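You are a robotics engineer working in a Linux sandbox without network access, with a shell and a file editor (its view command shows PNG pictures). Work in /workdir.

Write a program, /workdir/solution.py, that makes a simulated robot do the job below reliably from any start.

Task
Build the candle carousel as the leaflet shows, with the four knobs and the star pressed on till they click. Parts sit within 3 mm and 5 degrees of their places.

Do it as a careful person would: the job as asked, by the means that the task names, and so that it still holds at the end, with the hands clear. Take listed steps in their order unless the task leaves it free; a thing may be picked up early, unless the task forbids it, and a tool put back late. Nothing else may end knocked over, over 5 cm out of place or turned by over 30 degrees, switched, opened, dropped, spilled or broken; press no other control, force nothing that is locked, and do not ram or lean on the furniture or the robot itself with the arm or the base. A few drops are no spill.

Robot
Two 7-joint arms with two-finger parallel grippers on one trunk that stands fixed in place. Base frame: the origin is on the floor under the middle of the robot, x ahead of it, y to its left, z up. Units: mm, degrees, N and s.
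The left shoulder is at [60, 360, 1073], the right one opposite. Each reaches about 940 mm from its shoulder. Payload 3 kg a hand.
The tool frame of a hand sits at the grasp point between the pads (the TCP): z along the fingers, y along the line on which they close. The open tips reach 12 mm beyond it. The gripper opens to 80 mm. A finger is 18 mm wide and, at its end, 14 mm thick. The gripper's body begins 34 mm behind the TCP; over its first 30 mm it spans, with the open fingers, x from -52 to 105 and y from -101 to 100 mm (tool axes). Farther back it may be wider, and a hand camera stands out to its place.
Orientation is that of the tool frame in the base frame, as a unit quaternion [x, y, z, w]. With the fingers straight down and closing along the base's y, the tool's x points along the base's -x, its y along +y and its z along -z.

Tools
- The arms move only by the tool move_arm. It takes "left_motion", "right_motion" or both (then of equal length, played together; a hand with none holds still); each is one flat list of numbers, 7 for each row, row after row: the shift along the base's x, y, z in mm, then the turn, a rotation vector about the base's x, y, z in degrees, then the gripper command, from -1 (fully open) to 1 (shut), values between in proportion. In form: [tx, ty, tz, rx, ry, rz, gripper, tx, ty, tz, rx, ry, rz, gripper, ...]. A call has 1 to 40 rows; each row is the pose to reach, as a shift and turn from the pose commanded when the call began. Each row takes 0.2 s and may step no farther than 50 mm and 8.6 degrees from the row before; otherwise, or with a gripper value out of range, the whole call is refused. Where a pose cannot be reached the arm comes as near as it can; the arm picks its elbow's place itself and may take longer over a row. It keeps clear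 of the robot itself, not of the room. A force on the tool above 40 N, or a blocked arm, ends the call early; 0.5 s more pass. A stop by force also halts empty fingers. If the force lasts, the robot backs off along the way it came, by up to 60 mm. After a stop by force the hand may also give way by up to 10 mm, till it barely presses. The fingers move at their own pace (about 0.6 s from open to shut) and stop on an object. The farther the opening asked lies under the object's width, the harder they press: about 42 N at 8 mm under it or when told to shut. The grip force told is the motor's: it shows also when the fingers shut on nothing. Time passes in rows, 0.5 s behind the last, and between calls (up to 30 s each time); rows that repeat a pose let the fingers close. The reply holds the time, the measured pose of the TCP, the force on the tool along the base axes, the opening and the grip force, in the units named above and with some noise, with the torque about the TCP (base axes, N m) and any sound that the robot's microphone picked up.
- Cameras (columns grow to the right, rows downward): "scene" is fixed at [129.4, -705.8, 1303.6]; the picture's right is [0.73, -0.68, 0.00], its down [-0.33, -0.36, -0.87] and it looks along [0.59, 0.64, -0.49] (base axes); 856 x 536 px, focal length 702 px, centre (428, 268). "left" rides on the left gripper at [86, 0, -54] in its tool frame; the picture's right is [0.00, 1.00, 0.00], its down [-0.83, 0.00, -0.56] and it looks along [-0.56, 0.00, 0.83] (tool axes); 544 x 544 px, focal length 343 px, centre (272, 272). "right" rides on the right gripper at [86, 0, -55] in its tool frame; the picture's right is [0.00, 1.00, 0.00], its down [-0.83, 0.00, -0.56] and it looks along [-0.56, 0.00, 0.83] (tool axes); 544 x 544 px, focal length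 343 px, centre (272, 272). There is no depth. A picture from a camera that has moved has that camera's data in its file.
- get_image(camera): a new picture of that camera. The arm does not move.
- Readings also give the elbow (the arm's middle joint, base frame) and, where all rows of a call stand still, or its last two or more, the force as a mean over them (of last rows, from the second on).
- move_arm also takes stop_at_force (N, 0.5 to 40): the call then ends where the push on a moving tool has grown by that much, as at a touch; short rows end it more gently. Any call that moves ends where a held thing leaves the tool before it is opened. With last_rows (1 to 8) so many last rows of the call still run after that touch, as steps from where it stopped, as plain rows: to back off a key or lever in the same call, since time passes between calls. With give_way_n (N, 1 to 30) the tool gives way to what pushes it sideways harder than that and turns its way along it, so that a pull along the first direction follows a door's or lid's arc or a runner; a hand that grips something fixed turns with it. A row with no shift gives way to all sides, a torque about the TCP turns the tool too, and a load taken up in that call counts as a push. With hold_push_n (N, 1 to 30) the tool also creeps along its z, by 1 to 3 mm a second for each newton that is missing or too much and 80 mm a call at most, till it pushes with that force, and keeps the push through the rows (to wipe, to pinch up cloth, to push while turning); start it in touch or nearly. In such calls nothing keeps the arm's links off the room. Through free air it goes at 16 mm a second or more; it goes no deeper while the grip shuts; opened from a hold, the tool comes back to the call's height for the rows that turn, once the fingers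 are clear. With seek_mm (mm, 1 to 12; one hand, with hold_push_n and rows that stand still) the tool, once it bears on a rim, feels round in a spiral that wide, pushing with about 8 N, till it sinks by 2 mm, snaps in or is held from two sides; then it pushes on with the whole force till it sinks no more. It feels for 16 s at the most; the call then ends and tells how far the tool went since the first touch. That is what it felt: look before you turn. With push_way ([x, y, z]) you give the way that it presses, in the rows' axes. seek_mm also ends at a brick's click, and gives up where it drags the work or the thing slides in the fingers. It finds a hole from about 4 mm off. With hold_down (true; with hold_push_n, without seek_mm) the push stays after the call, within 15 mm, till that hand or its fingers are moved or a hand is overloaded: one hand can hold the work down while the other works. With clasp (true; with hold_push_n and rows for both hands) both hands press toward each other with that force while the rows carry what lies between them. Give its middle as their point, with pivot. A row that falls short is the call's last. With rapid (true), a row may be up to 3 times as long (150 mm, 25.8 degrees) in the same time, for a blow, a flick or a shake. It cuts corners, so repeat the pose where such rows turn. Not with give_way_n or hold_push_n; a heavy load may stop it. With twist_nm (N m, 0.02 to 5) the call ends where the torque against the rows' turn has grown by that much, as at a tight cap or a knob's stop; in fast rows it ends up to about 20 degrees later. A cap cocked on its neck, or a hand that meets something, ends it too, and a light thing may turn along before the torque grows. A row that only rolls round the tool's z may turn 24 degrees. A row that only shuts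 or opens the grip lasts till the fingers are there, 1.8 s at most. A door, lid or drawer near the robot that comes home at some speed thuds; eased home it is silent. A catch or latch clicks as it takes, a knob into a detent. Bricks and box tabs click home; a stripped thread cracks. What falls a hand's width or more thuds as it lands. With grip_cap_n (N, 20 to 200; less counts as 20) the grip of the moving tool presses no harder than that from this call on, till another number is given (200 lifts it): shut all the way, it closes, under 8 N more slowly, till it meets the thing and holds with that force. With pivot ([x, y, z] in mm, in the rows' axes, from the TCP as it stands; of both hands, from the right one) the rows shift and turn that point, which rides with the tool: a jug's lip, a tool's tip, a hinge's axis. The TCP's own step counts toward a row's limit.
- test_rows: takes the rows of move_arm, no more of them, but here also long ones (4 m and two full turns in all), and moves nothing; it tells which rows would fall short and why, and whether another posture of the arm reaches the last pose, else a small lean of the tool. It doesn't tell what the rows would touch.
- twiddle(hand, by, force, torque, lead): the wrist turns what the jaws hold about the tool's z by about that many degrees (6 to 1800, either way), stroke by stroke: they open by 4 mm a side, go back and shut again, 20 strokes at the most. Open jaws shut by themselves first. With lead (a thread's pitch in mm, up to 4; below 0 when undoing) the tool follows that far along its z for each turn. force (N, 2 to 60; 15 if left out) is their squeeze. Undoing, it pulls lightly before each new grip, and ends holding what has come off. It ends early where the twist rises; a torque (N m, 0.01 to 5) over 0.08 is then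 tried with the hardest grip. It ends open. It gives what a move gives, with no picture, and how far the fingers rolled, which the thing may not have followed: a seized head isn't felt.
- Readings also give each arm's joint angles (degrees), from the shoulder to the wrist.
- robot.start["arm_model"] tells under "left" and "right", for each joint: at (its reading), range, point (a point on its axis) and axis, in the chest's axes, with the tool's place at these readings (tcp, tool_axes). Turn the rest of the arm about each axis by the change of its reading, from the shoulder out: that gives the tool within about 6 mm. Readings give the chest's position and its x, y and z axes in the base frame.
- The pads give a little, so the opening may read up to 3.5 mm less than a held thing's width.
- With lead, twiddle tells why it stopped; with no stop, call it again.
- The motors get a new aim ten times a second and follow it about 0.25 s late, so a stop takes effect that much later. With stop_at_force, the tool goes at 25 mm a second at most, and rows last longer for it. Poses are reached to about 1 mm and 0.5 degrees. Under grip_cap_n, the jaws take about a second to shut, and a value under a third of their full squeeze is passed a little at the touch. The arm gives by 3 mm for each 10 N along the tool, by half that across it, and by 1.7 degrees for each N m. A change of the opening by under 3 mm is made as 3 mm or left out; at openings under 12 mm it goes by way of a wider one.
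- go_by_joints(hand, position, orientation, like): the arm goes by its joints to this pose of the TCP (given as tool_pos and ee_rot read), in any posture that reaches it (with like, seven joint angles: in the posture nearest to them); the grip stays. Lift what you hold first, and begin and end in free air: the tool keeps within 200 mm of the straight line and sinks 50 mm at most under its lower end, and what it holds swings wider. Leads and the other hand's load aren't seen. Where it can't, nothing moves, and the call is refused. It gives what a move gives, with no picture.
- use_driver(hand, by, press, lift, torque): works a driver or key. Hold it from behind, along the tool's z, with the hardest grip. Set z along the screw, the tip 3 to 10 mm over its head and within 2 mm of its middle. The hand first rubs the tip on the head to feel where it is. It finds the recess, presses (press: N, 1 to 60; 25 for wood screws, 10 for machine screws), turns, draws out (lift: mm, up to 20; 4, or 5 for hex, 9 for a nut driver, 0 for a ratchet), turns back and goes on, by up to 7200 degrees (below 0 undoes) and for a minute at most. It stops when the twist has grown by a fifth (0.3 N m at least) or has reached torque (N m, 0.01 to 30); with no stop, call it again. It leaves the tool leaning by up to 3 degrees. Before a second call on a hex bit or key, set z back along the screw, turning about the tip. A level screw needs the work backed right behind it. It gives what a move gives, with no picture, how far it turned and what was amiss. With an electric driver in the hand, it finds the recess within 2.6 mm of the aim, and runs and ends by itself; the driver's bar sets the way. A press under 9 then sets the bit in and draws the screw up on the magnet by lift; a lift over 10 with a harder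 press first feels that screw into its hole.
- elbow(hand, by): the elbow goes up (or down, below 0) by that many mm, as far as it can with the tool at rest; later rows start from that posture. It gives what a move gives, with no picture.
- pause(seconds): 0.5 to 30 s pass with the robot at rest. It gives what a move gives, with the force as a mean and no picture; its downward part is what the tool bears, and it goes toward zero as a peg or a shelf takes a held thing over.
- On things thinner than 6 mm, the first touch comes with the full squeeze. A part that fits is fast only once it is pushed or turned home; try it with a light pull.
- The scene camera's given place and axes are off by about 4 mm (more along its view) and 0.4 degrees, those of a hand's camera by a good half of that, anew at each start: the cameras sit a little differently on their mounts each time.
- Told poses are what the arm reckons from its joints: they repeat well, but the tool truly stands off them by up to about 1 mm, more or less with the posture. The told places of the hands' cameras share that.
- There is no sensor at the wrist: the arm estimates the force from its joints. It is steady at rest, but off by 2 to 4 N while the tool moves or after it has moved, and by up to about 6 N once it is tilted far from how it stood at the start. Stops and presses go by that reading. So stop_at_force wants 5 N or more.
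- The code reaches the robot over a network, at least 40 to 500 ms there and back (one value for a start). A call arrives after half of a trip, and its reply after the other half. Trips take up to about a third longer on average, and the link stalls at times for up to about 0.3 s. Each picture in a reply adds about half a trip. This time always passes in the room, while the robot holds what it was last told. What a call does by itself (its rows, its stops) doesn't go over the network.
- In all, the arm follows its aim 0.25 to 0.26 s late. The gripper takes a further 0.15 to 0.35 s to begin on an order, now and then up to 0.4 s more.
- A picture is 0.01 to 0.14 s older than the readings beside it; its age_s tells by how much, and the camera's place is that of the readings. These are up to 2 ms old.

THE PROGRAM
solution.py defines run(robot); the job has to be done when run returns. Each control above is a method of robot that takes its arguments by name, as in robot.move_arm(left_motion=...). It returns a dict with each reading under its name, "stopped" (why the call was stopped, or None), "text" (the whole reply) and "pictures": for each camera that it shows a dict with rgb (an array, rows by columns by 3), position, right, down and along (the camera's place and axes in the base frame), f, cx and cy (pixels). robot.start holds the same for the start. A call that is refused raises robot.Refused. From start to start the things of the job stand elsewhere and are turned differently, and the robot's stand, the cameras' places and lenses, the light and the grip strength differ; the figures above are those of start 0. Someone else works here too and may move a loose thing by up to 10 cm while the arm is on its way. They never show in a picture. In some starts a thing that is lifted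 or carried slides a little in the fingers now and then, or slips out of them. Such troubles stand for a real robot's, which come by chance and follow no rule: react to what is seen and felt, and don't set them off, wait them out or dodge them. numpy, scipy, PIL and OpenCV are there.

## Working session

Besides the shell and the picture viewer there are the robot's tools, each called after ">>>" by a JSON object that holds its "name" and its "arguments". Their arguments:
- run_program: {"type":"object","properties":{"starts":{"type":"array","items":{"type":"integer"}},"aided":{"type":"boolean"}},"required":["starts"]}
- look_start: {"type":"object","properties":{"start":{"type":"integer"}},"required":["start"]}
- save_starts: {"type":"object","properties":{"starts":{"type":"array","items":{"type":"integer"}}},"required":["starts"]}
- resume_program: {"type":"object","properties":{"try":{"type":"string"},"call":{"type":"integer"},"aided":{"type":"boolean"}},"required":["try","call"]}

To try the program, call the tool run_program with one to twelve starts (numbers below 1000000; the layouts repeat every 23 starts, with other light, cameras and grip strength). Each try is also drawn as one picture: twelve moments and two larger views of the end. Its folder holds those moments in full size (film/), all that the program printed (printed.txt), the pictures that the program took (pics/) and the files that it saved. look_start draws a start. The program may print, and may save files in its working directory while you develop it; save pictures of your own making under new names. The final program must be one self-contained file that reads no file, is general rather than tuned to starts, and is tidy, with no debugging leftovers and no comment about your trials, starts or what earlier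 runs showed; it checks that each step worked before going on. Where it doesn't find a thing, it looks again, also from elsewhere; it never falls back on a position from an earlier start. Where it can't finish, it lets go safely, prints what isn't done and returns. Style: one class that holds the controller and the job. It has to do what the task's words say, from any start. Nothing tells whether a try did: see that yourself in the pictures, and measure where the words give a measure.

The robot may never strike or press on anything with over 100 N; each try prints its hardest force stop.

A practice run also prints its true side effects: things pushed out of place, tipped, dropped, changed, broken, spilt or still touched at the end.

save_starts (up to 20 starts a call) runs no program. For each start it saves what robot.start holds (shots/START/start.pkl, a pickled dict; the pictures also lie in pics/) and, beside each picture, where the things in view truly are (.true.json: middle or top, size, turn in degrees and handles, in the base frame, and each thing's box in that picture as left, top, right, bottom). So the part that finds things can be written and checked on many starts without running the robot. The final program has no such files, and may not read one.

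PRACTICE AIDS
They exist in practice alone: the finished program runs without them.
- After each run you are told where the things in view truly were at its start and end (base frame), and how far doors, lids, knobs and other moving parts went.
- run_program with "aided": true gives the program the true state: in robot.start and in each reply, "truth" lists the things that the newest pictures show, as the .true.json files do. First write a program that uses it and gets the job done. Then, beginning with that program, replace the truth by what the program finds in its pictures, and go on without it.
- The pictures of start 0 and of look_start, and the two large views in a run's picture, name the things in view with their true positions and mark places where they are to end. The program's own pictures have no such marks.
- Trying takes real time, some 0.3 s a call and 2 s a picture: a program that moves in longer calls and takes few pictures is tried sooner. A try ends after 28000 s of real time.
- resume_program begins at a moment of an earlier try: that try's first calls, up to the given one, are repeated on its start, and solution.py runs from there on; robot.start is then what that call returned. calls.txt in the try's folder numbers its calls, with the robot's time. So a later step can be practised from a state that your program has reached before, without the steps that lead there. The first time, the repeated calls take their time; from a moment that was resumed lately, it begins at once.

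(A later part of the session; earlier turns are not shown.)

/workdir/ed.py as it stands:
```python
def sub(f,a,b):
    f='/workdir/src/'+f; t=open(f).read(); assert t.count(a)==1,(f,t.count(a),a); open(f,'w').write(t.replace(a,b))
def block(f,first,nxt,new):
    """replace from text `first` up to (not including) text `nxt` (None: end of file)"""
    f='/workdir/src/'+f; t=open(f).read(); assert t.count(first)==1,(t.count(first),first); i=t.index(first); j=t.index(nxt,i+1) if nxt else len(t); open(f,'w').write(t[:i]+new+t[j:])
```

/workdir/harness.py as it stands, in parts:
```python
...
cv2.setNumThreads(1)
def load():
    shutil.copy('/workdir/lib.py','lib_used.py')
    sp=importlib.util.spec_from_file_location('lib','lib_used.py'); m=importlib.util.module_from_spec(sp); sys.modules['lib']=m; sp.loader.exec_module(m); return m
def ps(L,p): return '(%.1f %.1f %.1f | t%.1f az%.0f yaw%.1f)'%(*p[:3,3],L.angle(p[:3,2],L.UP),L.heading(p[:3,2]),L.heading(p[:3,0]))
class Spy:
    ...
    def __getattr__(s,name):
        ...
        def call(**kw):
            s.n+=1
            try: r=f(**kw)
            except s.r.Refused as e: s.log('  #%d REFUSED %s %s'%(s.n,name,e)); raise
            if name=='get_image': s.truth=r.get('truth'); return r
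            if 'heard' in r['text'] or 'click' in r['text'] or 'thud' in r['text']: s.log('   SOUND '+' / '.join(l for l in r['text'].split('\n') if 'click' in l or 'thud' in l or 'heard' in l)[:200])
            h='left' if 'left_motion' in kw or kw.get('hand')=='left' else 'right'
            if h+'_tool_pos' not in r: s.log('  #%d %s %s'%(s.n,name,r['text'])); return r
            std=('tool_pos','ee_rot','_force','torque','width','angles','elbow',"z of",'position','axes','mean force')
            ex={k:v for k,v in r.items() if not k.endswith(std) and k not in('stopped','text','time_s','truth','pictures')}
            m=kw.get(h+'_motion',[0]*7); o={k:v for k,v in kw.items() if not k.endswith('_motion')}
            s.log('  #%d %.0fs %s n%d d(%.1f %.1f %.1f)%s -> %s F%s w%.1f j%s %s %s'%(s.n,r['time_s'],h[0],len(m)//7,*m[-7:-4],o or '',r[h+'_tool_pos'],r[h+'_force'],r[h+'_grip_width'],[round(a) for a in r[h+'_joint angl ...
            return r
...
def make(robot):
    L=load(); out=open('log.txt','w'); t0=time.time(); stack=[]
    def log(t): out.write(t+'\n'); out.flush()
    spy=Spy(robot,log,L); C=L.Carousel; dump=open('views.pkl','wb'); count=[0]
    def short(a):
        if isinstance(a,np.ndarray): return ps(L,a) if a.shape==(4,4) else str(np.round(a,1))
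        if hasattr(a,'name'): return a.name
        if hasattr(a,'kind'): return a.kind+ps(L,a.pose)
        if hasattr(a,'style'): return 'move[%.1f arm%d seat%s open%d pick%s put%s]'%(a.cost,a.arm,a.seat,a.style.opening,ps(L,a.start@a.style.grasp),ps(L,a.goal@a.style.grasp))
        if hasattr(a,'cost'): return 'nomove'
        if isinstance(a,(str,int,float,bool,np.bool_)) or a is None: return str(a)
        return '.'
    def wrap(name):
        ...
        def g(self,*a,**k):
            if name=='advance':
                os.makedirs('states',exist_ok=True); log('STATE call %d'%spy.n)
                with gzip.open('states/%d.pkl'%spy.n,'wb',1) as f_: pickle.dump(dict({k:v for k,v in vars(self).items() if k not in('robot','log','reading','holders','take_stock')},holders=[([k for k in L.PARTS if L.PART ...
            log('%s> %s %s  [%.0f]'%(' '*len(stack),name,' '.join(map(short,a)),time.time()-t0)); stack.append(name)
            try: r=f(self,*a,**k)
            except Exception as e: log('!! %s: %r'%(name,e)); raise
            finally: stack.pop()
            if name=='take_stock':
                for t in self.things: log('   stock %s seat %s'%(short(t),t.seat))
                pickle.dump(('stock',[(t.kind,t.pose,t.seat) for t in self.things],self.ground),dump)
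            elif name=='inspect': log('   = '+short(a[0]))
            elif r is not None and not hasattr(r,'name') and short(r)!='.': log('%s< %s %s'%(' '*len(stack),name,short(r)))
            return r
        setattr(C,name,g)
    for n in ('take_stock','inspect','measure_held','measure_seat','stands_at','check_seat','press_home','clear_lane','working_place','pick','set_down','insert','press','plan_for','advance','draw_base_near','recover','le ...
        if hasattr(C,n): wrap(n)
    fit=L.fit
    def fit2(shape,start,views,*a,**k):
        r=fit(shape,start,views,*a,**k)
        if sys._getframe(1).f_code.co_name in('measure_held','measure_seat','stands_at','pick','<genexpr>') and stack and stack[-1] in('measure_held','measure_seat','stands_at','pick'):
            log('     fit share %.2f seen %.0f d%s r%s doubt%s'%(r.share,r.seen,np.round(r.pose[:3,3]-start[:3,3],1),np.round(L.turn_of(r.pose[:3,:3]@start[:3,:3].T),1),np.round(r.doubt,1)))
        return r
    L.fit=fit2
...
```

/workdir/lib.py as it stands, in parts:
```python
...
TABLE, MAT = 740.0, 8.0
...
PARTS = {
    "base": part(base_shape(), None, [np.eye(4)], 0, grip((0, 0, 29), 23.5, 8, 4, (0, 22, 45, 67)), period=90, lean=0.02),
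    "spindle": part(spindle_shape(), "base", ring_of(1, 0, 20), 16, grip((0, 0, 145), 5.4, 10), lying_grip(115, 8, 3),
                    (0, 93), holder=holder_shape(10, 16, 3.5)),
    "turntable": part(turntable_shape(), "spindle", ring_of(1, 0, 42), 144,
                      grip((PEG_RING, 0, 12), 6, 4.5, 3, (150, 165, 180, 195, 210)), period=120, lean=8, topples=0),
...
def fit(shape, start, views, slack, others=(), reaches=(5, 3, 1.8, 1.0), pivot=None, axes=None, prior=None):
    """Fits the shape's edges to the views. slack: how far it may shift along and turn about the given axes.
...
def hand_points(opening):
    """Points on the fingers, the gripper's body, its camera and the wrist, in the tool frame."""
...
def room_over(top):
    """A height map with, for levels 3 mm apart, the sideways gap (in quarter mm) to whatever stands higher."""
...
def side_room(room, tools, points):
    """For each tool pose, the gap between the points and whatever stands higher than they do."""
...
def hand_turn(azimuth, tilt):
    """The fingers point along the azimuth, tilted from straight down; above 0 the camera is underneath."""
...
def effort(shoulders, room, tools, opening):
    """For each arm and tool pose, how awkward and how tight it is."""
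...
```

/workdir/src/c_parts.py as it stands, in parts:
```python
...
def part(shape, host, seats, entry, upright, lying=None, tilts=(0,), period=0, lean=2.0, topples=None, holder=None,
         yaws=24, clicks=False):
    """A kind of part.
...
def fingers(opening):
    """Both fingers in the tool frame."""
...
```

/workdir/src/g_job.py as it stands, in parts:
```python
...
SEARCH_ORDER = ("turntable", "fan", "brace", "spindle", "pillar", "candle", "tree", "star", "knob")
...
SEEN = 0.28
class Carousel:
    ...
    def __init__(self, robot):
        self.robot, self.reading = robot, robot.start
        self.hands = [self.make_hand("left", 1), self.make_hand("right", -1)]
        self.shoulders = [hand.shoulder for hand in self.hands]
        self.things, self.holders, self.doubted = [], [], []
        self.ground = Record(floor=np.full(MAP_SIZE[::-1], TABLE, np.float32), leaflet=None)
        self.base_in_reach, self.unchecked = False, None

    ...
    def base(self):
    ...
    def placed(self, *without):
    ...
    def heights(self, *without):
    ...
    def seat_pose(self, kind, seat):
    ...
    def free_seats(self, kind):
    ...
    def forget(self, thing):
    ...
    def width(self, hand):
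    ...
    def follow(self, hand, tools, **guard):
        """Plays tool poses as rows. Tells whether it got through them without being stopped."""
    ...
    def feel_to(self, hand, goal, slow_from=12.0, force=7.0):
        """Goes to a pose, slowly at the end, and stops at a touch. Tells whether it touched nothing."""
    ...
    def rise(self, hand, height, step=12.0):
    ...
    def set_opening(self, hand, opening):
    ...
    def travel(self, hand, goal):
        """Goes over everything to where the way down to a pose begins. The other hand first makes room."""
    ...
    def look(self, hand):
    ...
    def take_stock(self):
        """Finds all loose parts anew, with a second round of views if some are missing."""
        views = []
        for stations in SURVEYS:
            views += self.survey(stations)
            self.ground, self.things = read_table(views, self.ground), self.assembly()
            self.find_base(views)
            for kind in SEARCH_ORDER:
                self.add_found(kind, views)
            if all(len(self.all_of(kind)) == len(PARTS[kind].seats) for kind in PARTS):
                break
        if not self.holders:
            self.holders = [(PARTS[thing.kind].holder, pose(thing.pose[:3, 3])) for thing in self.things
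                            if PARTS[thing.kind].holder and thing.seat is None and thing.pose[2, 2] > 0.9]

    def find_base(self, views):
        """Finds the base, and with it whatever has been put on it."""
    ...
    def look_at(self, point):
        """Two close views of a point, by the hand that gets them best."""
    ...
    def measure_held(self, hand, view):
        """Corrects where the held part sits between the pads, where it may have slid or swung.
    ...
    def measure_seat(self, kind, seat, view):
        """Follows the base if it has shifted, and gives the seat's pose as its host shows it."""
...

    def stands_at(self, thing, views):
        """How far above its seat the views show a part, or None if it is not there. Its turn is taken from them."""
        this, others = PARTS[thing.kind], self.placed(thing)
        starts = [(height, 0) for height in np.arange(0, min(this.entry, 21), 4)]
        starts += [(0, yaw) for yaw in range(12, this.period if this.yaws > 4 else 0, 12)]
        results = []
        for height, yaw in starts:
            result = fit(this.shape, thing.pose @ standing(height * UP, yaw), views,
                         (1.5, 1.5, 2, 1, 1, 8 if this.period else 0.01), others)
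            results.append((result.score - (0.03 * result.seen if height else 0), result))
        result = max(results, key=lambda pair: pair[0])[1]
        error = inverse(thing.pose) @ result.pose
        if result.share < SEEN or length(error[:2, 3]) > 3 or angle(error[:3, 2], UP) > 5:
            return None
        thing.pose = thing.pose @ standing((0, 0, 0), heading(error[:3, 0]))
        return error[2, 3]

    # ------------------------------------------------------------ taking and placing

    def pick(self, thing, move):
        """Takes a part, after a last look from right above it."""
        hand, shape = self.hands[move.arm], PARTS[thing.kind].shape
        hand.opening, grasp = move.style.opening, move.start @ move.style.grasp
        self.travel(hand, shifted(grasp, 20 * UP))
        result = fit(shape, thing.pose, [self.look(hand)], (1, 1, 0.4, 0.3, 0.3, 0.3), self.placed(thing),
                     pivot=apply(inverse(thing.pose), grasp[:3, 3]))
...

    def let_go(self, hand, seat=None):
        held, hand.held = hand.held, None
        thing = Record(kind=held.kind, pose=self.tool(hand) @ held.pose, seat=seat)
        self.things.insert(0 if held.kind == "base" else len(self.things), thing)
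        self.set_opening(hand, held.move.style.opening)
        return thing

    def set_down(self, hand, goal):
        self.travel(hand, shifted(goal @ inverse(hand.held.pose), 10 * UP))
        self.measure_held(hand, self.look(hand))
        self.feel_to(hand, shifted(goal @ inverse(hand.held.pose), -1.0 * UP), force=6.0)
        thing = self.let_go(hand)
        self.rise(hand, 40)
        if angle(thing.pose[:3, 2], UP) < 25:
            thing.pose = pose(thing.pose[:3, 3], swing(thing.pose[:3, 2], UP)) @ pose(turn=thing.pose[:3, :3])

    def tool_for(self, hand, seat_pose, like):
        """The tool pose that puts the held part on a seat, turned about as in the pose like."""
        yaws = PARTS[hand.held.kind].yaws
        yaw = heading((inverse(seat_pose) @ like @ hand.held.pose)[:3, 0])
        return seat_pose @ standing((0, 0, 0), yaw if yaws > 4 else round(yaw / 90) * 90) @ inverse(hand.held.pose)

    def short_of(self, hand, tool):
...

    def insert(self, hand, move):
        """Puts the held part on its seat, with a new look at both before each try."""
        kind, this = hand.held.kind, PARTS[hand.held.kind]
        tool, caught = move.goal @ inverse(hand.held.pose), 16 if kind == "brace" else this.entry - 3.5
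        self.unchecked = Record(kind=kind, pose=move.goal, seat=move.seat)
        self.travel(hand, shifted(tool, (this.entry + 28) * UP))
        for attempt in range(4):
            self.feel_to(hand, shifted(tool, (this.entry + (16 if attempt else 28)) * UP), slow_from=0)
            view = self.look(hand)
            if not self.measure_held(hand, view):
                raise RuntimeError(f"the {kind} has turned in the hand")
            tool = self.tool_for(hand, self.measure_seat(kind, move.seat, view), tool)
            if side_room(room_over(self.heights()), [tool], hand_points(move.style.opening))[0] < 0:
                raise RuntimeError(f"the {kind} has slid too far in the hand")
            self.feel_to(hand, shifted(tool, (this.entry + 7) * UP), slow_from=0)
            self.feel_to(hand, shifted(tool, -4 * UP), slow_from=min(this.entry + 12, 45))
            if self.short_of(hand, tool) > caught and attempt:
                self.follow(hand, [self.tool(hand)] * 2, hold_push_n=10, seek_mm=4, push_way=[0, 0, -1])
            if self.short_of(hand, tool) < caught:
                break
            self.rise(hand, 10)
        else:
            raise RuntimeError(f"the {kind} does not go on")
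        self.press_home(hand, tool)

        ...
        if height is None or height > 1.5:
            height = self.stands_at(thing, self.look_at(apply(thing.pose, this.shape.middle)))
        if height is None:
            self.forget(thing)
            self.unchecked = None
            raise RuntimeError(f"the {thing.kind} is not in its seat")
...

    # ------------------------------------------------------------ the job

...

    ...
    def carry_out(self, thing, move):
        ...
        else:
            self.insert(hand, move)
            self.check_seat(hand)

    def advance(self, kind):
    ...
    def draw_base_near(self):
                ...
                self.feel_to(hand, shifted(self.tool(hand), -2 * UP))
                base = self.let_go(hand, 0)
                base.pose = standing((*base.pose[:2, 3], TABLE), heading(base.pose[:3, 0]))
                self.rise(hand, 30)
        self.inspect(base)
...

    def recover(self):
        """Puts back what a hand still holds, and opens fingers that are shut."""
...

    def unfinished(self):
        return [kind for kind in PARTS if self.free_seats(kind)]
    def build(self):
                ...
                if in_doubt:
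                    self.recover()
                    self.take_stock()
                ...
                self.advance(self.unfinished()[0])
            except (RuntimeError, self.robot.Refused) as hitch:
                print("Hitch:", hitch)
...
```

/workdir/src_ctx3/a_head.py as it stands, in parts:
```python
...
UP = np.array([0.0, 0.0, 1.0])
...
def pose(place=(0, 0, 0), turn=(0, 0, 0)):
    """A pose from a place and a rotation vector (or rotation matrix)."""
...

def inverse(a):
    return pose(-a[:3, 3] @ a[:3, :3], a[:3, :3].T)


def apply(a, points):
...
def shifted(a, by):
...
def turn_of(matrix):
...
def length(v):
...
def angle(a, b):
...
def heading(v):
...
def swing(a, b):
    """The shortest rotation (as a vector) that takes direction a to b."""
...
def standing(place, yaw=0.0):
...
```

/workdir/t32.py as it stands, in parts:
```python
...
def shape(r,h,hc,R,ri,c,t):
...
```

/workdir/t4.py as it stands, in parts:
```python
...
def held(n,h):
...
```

```bash
cd /workdir && cp -r src src_ctx4 && cat > /tmp/e1.py <<'EOF'
import sys; sys.path.insert(0,'/workdir')
from ed import *
sub('a_head.py','''def inverse(a):
    return pose(-a[:3, 3] @ a[:3, :3], a[:3, :3].T)
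''','''def inverse(a):
    return np.linalg.inv(a)
''')
block('g_job.py','    def stands_at(','    # ------------------------------------------------------------ taking','''    def stands_at(self, thing, views):
        """How far above its seat the views show a part, or None if it is not there. Its turn is taken from them."""
        this, others = PARTS[thing.kind], self.placed(thing)
        starts = [(height, 0) for height in np.arange(0, min(this.entry, 21), 4)]
        starts += [(0, yaw) for yaw in range(12, this.period if this.yaws > 4 else 0, 12)]
        results = []
        for height, yaw in starts:
            result = fit(this.shape, thing.pose @ standing(height * UP, yaw), views,
                         (2, 2, 2, 1.5, 1.5, 8 if this.period else 0.01), others, (7, 4, 2, 1.0))
            results.append((result.score - (0.03 * result.seen if height else 0), result))
        result = max(results, key=lambda pair: pair[0])[1]
        error = inverse(thing.pose) @ result.pose
        if result.share < SEEN or length(error[:2, 3]) > 6 or angle(error[:3, 2], UP) > 7:
            return None
        thing.pose = thing.pose @ standing((0, 0, 0), heading(error[:3, 0]))
        return error[2, 3]

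''')
block('g_job.py','    def let_go(','    def set_down(','''    def let_go(self, hand):
        """Opens the fingers and tells where that leaves the part."""
        held, hand.held = hand.held, None
        where = self.tool(hand) @ held.pose
        self.set_opening(hand, held.move.style.opening)
        return where

''')
block('g_job.py','    def set_down(','    def tool_for(','''    def set_down(self, hand, goal):
        kind = hand.held.kind
        self.travel(hand, shifted(goal @ inverse(hand.held.pose), 10 * UP))
        self.measure_held(hand, self.look(hand))
        self.feel_to(hand, shifted(goal @ inverse(hand.held.pose), -1.0 * UP), force=6.0)
        where = self.let_go(hand)
        if angle(where[:3, 2], UP) < 25:
            where = pose(where[:3, 3], swing(where[:3, 2], UP)) @ pose(turn=where[:3, :3])
        self.things.append(Record(kind=kind, pose=where, seat=None))
        self.rise(hand, 40)

''')
block('g_job.py','    def insert(','    # ------------------------------------------------------------ the job','''    def push(self, hand, force, **seek):
        """Pushes straight down with a force. Tells whether something clicked."""
        self.follow(hand, [self.tool(hand)] * (2 if seek else 8), hold_push_n=force, push_way=[0, 0, -1], **seek)
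        return "click" in self.reading["text"]

    def insert(self, hand, move):
        """Puts the held part on its seat, with a new look at both before each try. Tells whether it clicked."""
        kind, this = hand.held.kind, PARTS[hand.held.kind]
        tool, caught = move.goal @ inverse(hand.held.pose), 16 if kind == "brace" else this.entry - 4.5
        self.travel(hand, shifted(tool, (this.entry + 28) * UP))
        for attempt in range(4):
            self.feel_to(hand, shifted(tool, (this.entry + (16 if attempt else 28)) * UP), slow_from=0)
            view = self.look(hand)
            if not self.measure_held(hand, view):
                raise RuntimeError(f"the {kind} has turned in the hand")
            tool = self.tool_for(hand, self.measure_seat(kind, move.seat, view), tool)
            if side_room(room_over(self.heights()), [tool], hand_points(move.style.opening))[0] < 0:
                raise RuntimeError(f"the {kind} has slid too far in the hand")
            self.feel_to(hand, shifted(tool, (this.entry + 7) * UP), slow_from=0)
            self.feel_to(hand, shifted(tool, -4 * UP), slow_from=min(this.entry + 12, 45))
            clicked = "click" in self.reading["text"]
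            if self.short_of(hand, tool) > 3 and not clicked:
                clicked = self.push(hand, 12, seek_mm=4)
            if clicked or self.short_of(hand, tool) < caught:
                return clicked or this.clicks and any(self.push(hand, force) for force in (20, 29))
            self.rise(hand, 10)
        raise RuntimeError(f"the {kind} does not go on")

    def seat_part(self, hand, move):
        """Brings the held part home and makes sure that it is."""
        thing = Record(kind=hand.held.kind, pose=move.goal, seat=move.seat, clicked=False)
        self.unchecked.append(thing)
        thing.clicked = self.insert(hand, move)
        seat = self.seat_pose(thing.kind, thing.seat)
        thing.pose = seat @ standing((0, 0, 0), heading((inverse(seat) @ self.let_go(hand))[:3, 0]))
        self.rise(hand, 45)
        if not self.check_seat(thing, [self.look(hand)]):
            raise RuntimeError(f"the {thing.kind} is not in its seat")

    def check_seat(self, thing, views=()):
        """Whether a part is in the seat that it was brought to. It gets a push where it is not quite home."""
        this = PARTS[thing.kind]
        height = self.stands_at(thing, views) if views else None
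        self.things.append(thing)
        if height is None or height > 2.5:
            height = self.stands_at(thing, self.look_at(apply(thing.pose, this.shape.middle)))
        if height is None:
            self.forget(thing)
            return False
        self.unchecked = [other for other in self.unchecked if (other.kind, other.seat) != (thing.kind, thing.seat)]
        if this.lying and (height > 2.5 or this.clicks and not thing.clicked):
            self.press_on_top(thing, height)
        return True

    def press_on_top(self, thing, height):
        """Presses a part into its seat with the tips of the shut fingers."""
        this = PARTS[thing.kind]
        top = apply(thing.pose, (this.shape.skin[:, 2].max() + max(height, 0)) * UP)
        tools = np.array([pose(top) @ hand_turn(azimuth, tilt) @ pose((0, 0, -12))
                          for azimuth, tilt in product(range(0, 360, 15), (0, 10, 20))])
        cost = effort(self.shoulders, room_over(self.heights(thing)), tools, 0)
        arm, best = np.unravel_index(cost.argmin(), cost.shape)
        if cost.min() < np.inf:
            hand = self.hands[arm]
            hand.opening = 0.0
            self.travel(hand, shifted(tools[best], 15 * UP))
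            self.feel_to(hand, shifted(tools[best], -6 * UP), slow_from=20)
            thing.clicked = any(self.push(hand, force) for force in ((20, 29) if this.clicks else (15,)))
            self.rise(hand, 25)

''')
sub('g_job.py','''            self.insert(hand, move)
            self.check_seat(hand)
''','''            self.seat_part(hand, move)
''')
sub('g_job.py','''                base = self.let_go(hand, 0)
                base.pose = standing((*base.pose[:2, 3], TABLE), heading(base.pose[:3, 0]))
''','''                where = self.let_go(hand)
                base.pose = standing((*where[:2, 3], TABLE), heading(where[:3, 0]))
                self.things.insert(0, base)
''')
block('g_job.py','    def recover(','    def unfinished(','''    def free_hands(self):
        """Puts back what a hand still holds, and opens fingers that are shut."""
        for hand in self.hands:
            if hand.held:
                self.set_down(hand, hand.held.move.start)
            elif hand.opening == 0:
                self.set_opening(hand, min(self.width(hand) + 12, 80))
                self.rise(hand, 30)

''')
sub('g_job.py','self.base_in_reach, self.unchecked = False, None','self.base_in_reach, self.unchecked = False, []')
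sub('g_job.py','''            self.find_base(views)
            for kind in SEARCH_ORDER:''','''            self.find_base(views)
            for thing in self.unchecked:
                if thing.seat in self.free_seats(thing.kind):
                    thing.pose = self.seat_pose(thing.kind, thing.seat)
                    self.check_seat(thing)
            for kind in SEARCH_ORDER:''')
sub('g_job.py','self.recover()','self.free_hands()')
sub('g_job.py','except (RuntimeError, self.robot.Refused) as hitch:','except (RuntimeError, ValueError, self.robot.Refused) as hitch:')
EOF
python /tmp/e1.py && python build.py && python - <<'EOF'
import re
t=open('/workdir/harness.py').read()
t=t.replace("""'check_seat','press_home','clear_lane'""","""'check_seat','press_on_top','seat_part','push','free_hands','clear_lane'""")
t=t.replace("""            try: r=f(self,*a,**k)
            except Exception as e: log('!! %s: %r'%(name,e)); raise
            finally: stack.pop()
""","""            if name=='free_hands':
                hitches[0]+=1
                if hitches[0]>MAXH+1: raise KeyError('too many hitches')
            n0=len(fits)
            try: r=f(self,*a,**k)
            except Exception as e:
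                log('!! %s: %r'%(name,e))
                if not isinstance(e,RuntimeError): log(traceback.format_exc())
                raise
            finally:
                stack.pop()
                if name in('measure_held','stands_at') and fits: log(max(fits)[1])
                elif name in('measure_seat','pick') and fits:
                    log(fits[0][1])
                    if fits[1:]: log(max(fits[1:])[1])
                del fits[:]
""")
t=t.replace("count=[0]\n","count=[0]; hitches=[0]; fits=[]\n",1)
t=t.replace("""            log('     fit share %.2f seen %.0f d%s r%s doubt%s'%(r.share,r.seen,np.round(r.pose[:3,3]-start[:3,3],1),np.round(L.turn_of(r.pose[:3,:3]@start[:3,:3].T),1),np.round(r.doubt,1)))""",
"""            fits.append((r.score,'     fit %s %.2f/%.0f %s d%s'%(stack[-1],r.share,r.seen,ps(L,r.pose),np.round(r.pose[:3,3]-start[:3,3],1))))""")
t=t.replace("def load():","MAXH=int(open('/workdir/maxh.txt').read())\ndef load():")
t=t.replace("""            ex={k:v for k,v in r.items() if not k.endswith(std) and k not in('stopped','text','time_s','truth','pictures')}""","""            ex={k:v for k,v in r.items() if not k.endswith(std) and not k.startswith('stop') and k not in('text','time_s','truth','pictures')}""")
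open('/workdir/harness.py','w').write(t)
EOF
echo 2 > maxh.txt; cat solution.py; sed -n 1496,1530p runs/010_start8/log.txt | cut -c1-230
```

```text
import sys; sys.path.insert(0,'/workdir')
from harness import run
STATE call 648
> advance tree  [3133]
  #649 2087s r n1 d(0.0 0.0 0.0){'hand': 'right', 'by': 300} -> [600.2, 49.4, 990.3] F[0.4, 2.9, 0.6] w79.8 j[62, 30, -29, 93, 16, 62, 58]  {'right hand out of reach, approached as far as the arm can': 'row 1'}
 > inspect tree(584.0 315.1 746.7 | t0.5 az144 yaw0.0)  [3154]
  > look_at [583.9 315.2 773.7]  [3154]
  #650 2092s r n23 d(-150.2 -499.4 59.7) -> [449.7, -449.5, 1050.2] F[0.3, 2.6, -0.2] w79.8 j[38, -36, -47, 146, -29, 64, 10]  
  #651 2096s l n15 d(133.9 -134.5 -211.9) -> [583.9, 315.7, 838.2] F[-1.1, 1.3, 1.2] w80.0 j[3, 19, 2, 132, -1, 28, 20]  
    view 225 (584.0 315.2 838.1 | t179.7 az-67 yaw-164.9)
  #653 2101s l n16 d(-0.0 -0.5 0.5) -> [584.2, 315.1, 839.1] F[-1.2, -0.7, 0.7] w80.0 j[-10, 20, 14, 132, -10, 29, -48]  
    view 226 (583.8 315.0 838.8 | t179.8 az176 yaw120.1)
   = tree(584.8 315.0 745.7 | t1.6 az158 yaw0.0)
 > plan_for tree(584.8 315.0 745.7 | t1.6 az158 yaw0.0)  [3166]
 < plan_for move[5.8 arm0 seat0 open41 pick(584.1 315.3 775.1 | t148.5 az-44 yaw134.6) put(653.7 73.1 768.9 | t129.1 az155 yaw-27.7)]
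 > pick tree(584.8 315.0 745.7 | t1.6 az158 yaw0.0) move[5.8 arm0 seat0 open41 pick(584.1 315.3 775.1 | t148.5 az-44 yaw134.6) put(653.7 73.1 768.9 | t129.1 az155 yaw-27.7)]  [3167]
  #655 2106s l n12 d(-0.1 0.2 -44.0) -> [583.1, 315.0, 795.2] F[-3.3, -1.3, 1.1] w41.0 j[-48, 40, 47, 142, 9, -11, -68]  
    view 227 (582.8 315.1 794.9 | t148.3 az-44 yaw134.4)
     fit share 0.53 seen 727 d[ 0.7 -1.3  0. ] r[-0.6  0.1 -0. ] doubt[0.2 0.2 0.1 0.2 0.2 0.3]
  #657 2110s l n12 d(1.7 -0.7 -20.0){'stop_at_force': 7.0} -> [584.9, 314.3, 775.3] F[-2.0, -0.3, -0.2] w41.0 j[-46, 43, 45, 141, 8, -12, -69]  
  #658 2112s l n3 d(0.0 0.0 0.0) -> [584.9, 314.3, 775.3] F[-1.9, -0.4, -0.3] w23.4 j[-46, 43, 45, 141, 8, -12, -69]  
  #659 2114s l n6 d(0.0 0.0 22.0) -> [585.4, 314.0, 796.8] F[-2.8, -0.6, -0.1] w23.4 j[-48, 40, 47, 142, 9, -10, -67]  
 > insert left move[5.8 arm0 seat0 open41 pick(584.1 315.3 775.1 | t148.5 az-44 yaw134.6) put(653.7 73.1 768.9 | t129.1 az155 yaw-27.7)]  [3178]
  #660 2119s l n21 d(39.3 -138.7 11.6) -> [624.1, 175.4, 808.7] F[-0.8, -1.1, -0.7] w23.4 j[-10, 43, 31, 101, -22, 60, -108]  
  #661 2122s l n19 d(29.6 -102.3 54.5) -> [646.7, 98.6, 865.1] F[1.5, 3.2, -1.6] w23.4 j[16, 78, 30, 24, -25, 123, -162]  {'left hand out of reach, approached as far as the arm can': 'row 12 (row 12: the arm is stretched; short by
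!! insert: RuntimeError('the left arm did not reach its pose')
!! advance: RuntimeError('the left arm did not reach its pose')
> recover   [3191]
 > set_down left (584.8 315.0 745.7 | t1.6 az158 yaw-45.0)  [3191]
  #662 2128s l n21 d(-39.7 137.3 -48.0) -> [606.5, 233.9, 817.5] F[-2.2, -0.8, -0.7] w23.4 j[-12, 28, 23, 126, -7, 27, -85]  
  #663 2131s l n14 d(-22.4 81.4 -12.2) -> [584.1, 315.5, 804.9] F[-3.6, -1.6, 0.4] w23.4 j[-49, 38, 50, 142, 17, -10, -74]  
    view 228 (583.9 315.4 804.5 | t148.5 az-44 yaw134.8)
  > measure_held left .  [3205]
     fit share 0.51 seen 727 d[-0.1  0.1  0.3] r[1.  2.6 0. ] doubt[0.2 0.  0.  0.1 0.2 0. ]
     fit share 0.51 seen 727 d[-4.4  4.3 -0.5] r[ 9.4 11.  -0.1] doubt[0.2 0.  0.1 0.1 0.2 0. ]
     fit share 0.51 seen 729 d[ 4.2 -4.1 -0.2] r[-7.4 -5.9  0.1] doubt[0.2 0.  0.  0.1 0.3 0. ]
     fit share 0.28 seen 683 d[ 5.1 -6.6  4.1] r[-8.1 -4.  -0.2] doubt[0.4 0.  0.1 0.1 0.4 0. ]
```

>>> {"name": "run_program", "arguments": {"starts": [2,8,5], "aided": true}}

```text
start 2: the program ran to its end; ended at 1401 s after 530 calls; force stops 0; side effects: carousel star is still touched; picture: runs/011_start2/film.png
truly, at the start (base frame, mm): carousel base middle [713.0, 48.0, 758.0], turned -95.0 degrees; steel spindle middle [825.0, 235.0, 833.0], turned -90.0 degrees; white turntable middle [583.0, 438.0, 763.0], turned -49.0 degrees; fir tree middle [679.0, 218.0, 775.0], turned 125.0 degrees; fir tree middle [617.0, 201.0, 775.0], turned 109.0 degrees; fir tree middle [660.0, 331.0, 775.0], turned 149.0 degrees; turned pillar middle [855.0, -110.0, 814.0], turned -90.0 degrees; turned pillar middle [855.0, -165.0, 814.0], turned -90.0 degrees; turned pillar middle [795.0, -110.0, 814.0], turned -90.0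 degrees; turned pillar middle [795.0, -165.0, 814.0], turned -90.0 degrees; red cross brace middle [905.0, -305.0, 754.0], turned -138.0 degrees; little red candle middle [700.0, -120.0, 778.0], turned -90.0 degrees; little red candle middle [700.0, -186.0, 778.0], turned -90.0 degrees; little red candle middle [700.0, -252.0, 778.0], turned -90.0 degrees; little red candle middle [700.0, -318.0, 778.0], turned -90.0 degrees; fan wheel middle [818.0, 429.0, 759.0], turned -125.0 degrees
truly, at the end (base frame, mm): carousel base middle [638.0, 41.0, 758.0], turned -92.0 degrees; steel spindle middle [638.0, 41.0, 843.0], turned -123.0 degrees; white turntable middle [638.0, 41.0, 795.0], turned 3.0 degrees; fir tree middle [667.0, 59.0, 815.0], turned 16.0 degrees; fir tree middle [640.0, 8.0, 815.0], turned 161.0 degrees; fir tree middle [609.0, 56.0, 815.0], turned 106.0 degrees; turned pillar middle [587.0, -6.0, 824.0], turned -44.0 degrees; turned pillar middle [591.0, 92.0, 824.0], turned -105.0 degrees; turned pillar middle [685.0, -10.0, 824.0], turned -30.0 degrees; turned pillar middle [689.0, 89.0, 824.0], turned -12.0 degrees; red cross brace middle [638.0, 42.0, 877.0], turned -137.0 degrees; little red candle middle [719.0, 39.0, 791.0], turned -91.0 degrees; little red candle middle [635.0, -40.0, 791.0], turned -64.0 degrees; little red candle middle [557.0, 44.0, 791.0], turned -47.0 degrees; little red candle middle [641.0, 122.0, 791.0], turned -51.0 degrees; fan wheel middle [638.0, 41.0, 905.0], turned 177.0 degrees
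Hitch: the fingers missed the star
Hitch: the fingers missed the star
Hitch: the fingers missed the star
Traceback (most recent call last):
  File "/workdir/harness.py", line 101, in run
    try: c.build()
         ~~~~~~~^^
  File "/workdir/runs/011_start2/lib_used.py", line 1546, in build
    self.free_hands()
    ~~~~~~~~~~~~~~~^^
  File "/workdir/harness.py", line 51, in g
    if hitches[0]>MAXH+1: raise KeyError('too many hitches')
                          ^^^^^^^^^^^^^^^^^^^^^^^^^^^^^^^^^^
KeyError: 'too many hitches'

start 8: the program ran to its end; ended at 1155 s after 386 calls; force stops 0; side effects: carousel pillar3 is still touched; picture: runs/011_start8/film.png
truly, at the start (base frame, mm): carousel base middle [691.0, 62.0, 758.0], turned -92.0 degrees; steel spindle middle [810.0, 261.0, 833.0], turned -88.0 degrees; white turntable middle [581.0, 426.0, 768.0], turned 135.0 degrees; fir tree middle [688.0, 185.0, 755.0], turned -11.0 degrees; fir tree middle [584.0, 318.0, 775.0], turned 131.0 degrees; fir tree middle [645.0, 222.0, 775.0], turned 2.0 degrees; turned pillar middle [872.0, -115.0, 814.0], turned -96.0 degrees; turned pillar middle [867.0, -169.0, 814.0], turned -96.0 degrees; turned pillar middle [812.0, -109.0, 814.0], turned -96.0 degrees; turned pillar middle [807.0, -164.0, 814.0], turned -96.0 degrees; red cross brace middle [811.0, -281.0, 764.0], turned -51.0 degrees; little red candle middle [717.0, -110.0, 778.0], turned -96.0 degrees; little red candle middle [710.0, -175.0, 778.0], turned -96.0 degrees; little red candle middle [704.0, -241.0, 778.0], turned -96.0 degrees; little red candle middle [698.0, -307.0, 778.0], turned -96.0 degrees; fan wheel middle [838.0, 447.0, 759.0], turned 110.0 degrees
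truly, at the end (base frame, mm): carousel base middle [632.0, 61.0, 758.0], turned -91.0 degrees; steel spindle middle [632.0, 61.0, 843.0], turned -151.0 degrees; white turntable middle [632.0, 61.0, 795.0], turned -98.0 degrees; fir tree middle [644.0, 30.0, 815.0], turned 140.0 degrees; fir tree middle [653.0, 87.0, 815.0], turned 34.0 degrees; fir tree middle [599.0, 65.0, 815.0], turned -8.0 degrees; turned pillar middle [904.0, -123.0, 814.0], turned -100.0 degrees; turned pillar middle [894.0, -176.0, 814.0], turned -99.0 degrees; turned pillar middle [682.0, 110.0, 824.0], turned -66.0 degrees; turned pillar middle [840.0, -169.0, 815.0], turned -96.0 degrees; red cross brace middle [830.0, -283.0, 764.0], turned -54.0 degrees; little red candle middle [713.0, 59.0, 791.0], turned -155.0 degrees; little red candle middle [551.0, 62.0, 791.0], turned -67.0 degrees; little red candle middle [631.0, -19.0, 791.0], turned -57.0 degrees; little red candle middle [633.0, 142.0, 791.0], turned -54.0 degrees; fan wheel middle [838.0, 447.0, 759.0], turned 110.0 degrees
Hitch: the candle is not in its seat
Hitch: the pillar is not where it was
Hitch: the pillar is not where it was
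Traceback (most recent call last):
  File "/workdir/harness.py", line 101, in run
    try: c.build()
         ~~~~~~~^^
  File "/workdir/runs/011_start8/lib_used.py", line 1546, in build
    self.free_hands()
    ~~~~~~~~~~~~~~~^^
  File "/workdir/harness.py", line 51, in g
    if hitches[0]>MAXH+1: raise KeyError('too many hitches')
                          ^^^^^^^^^^^^^^^^^^^^^^^^^^^^^^^^^^
KeyError: 'too many hitches'

start 5: the program ran to its end; ended at 1366 s after 485 calls; force stops 0; side effects: none; picture: runs/011_start5/film.png
truly, at the start (base frame, mm): carousel base middle [712.0, 63.0, 758.0], turned -89.0 degrees; steel spindle middle [822.0, 233.0, 833.0], turned -93.0 degrees; white turntable middle [652.0, 488.0, 763.0], turned 19.0 degrees; fir tree middle [766.0, 258.0, 775.0], turned 72.0 degrees; fir tree middle [650.0, 365.0, 775.0], turned 54.0 degrees; fir tree middle [587.0, 304.0, 775.0], turned -107.0 degrees; turned pillar middle [846.0, -101.0, 814.0], turned -87.0 degrees; turned pillar middle [849.0, -156.0, 814.0], turned -87.0 degrees; turned pillar middle [787.0, -104.0, 814.0], turned -87.0 degrees; turned pillar middle [789.0, -159.0, 814.0], turned -87.0 degrees; red cross brace middle [867.0, -298.0, 759.0], turned 43.0 degrees; little red candle middle [692.0, -118.0, 778.0], turned -87.0 degrees; little red candle middle [695.0, -184.0, 778.0], turned -87.0 degrees; little red candle middle [699.0, -250.0, 778.0], turned -87.0 degrees; little red candle middle [702.0, -316.0, 778.0], turned -87.0 degrees; fan wheel middle [854.0, 402.0, 759.0], turned 90.0 degrees
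truly, at the end (base frame, mm): carousel base middle [641.0, 63.0, 758.0], turned -89.0 degrees; steel spindle middle [641.0, 64.0, 843.0], turned -123.0 degrees; white turntable middle [641.0, 63.0, 795.0], turned -45.0 degrees; fir tree middle [633.0, 95.0, 815.0], turned 49.0 degrees; fir tree middle [618.0, 40.0, 815.0], turned 151.0 degrees; fir tree middle [673.0, 55.0, 815.0], turned -27.0 degrees; turned pillar middle [592.0, 13.0, 824.0], turned -71.0 degrees; turned pillar middle [591.0, 112.0, 824.0], turned -101.0 degrees; turned pillar middle [691.0, 14.0, 824.0], turned -58.0 degrees; turned pillar middle [690.0, 113.0, 824.0], turned -118.0 degrees; red cross brace middle [641.0, 64.0, 877.0], turned 45.0 degrees; little red candle middle [639.0, 145.0, 791.0], turned -116.0 degrees; little red candle middle [641.0, -18.0, 793.0], turned -55.0 degrees; little red candle middle [559.0, 62.0, 791.0], turned -53.0 degrees; little red candle middle [721.0, 64.0, 791.0], turned -100.0 degrees; fan wheel middle [854.0, 402.0, 759.0], turned 90.0 degrees
Hitch: there is no way to take the knob
Hitch: the knob slipped out of the hand
Hitch: the knob is not where it was
Traceback (most recent call last):
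  File "/workdir/harness.py", line 101, in run
    try: c.build()
         ~~~~~~~^^
  File "/workdir/runs/011_start5/lib_used.py", line 1546, in build
    self.free_hands()
    ~~~~~~~~~~~~~~~^^
  File "/workdir/harness.py", line 51, in g
    if hitches[0]>MAXH+1: raise KeyError('too many hitches')
                          ^^^^^^^^^^^^^^^^^^^^^^^^^^^^^^^^^^
KeyError: 'too many hitches'
```

```bash
cd /workdir; for r in 2 8 5; do echo == $r; grep -n "^> advance\|^!! advance\|STATE" runs/011_start$r/log.txt | paste - - | cut -c1-110 | tail -14; done
```

```text
== 2
587:STATE call 247	588:> advance pillar  [1172]
636:STATE call 265	637:> advance pillar  [1228]
685:STATE call 283	686:> advance pillar  [1349]
730:STATE call 301	731:> advance brace  [1466]
773:STATE call 318	774:> advance knob  [1528]
845:STATE call 344	846:> advance knob  [1766]
916:STATE call 371	917:> advance knob  [2017]
982:STATE call 397	983:> advance knob  [2165]
1044:STATE call 423	1045:> advance fan  [2298]
1100:STATE call 447	1101:> advance star  [2460]
1119:!! advance: RuntimeError('the fingers missed the star')	1159:STATE call 484
1160:> advance star  [2538]	1178:!! advance: RuntimeError('the fingers missed the star')
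1218:STATE call 521	1219:> advance star  [2623]
1237:!! advance: RuntimeError('the fingers missed the star')	
== 8
99:STATE call 62	100:> advance spindle  [313]
155:STATE call 87	156:> advance turntable  [436]
203:STATE call 109	204:> advance tree  [534]
256:STATE call 128	257:> advance tree  [628]
307:STATE call 149	308:> advance tree  [725]
352:STATE call 168	353:> advance candle  [810]
405:STATE call 188	406:> advance candle  [898]
456:STATE call 208	457:> advance candle  [980]
513:!! advance: RuntimeError('the candle is not in its seat')	571:STATE call 287
572:> advance candle  [1399]	624:STATE call 309
625:> advance pillar  [1490]	637:!! advance: RuntimeError('the pillar is not where it was')
688:STATE call 365	689:> advance pillar  [1771]
736:STATE call 382	737:> advance pillar  [1868]
749:!! advance: RuntimeError('the pillar is not where it was')	
== 5
532:STATE call 227	533:> advance pillar  [1033]
583:STATE call 245	584:> advance pillar  [1109]
631:STATE call 262	632:> advance pillar  [1169]
677:STATE call 279	678:> advance pillar  [1231]
719:STATE call 296	720:> advance brace  [1286]
763:STATE call 314	764:> advance knob  [1359]
782:!! advance: RuntimeError('there is no way to take the knob')	820:STATE call 344
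821:> advance knob  [1463]	894:STATE call 370
895:> advance knob  [1708]	962:STATE call 396
963:> advance knob  [1871]	1028:STATE call 422
1029:> advance knob  [2042]	1059:STATE call 438
1060:> advance knob  [2099]	1080:!! advance: RuntimeError('the knob slipped out of the hand')
1123:STATE call 480	1124:> advance knob  [2230]
1133:!! advance: RuntimeError('the knob is not where it was')	
```

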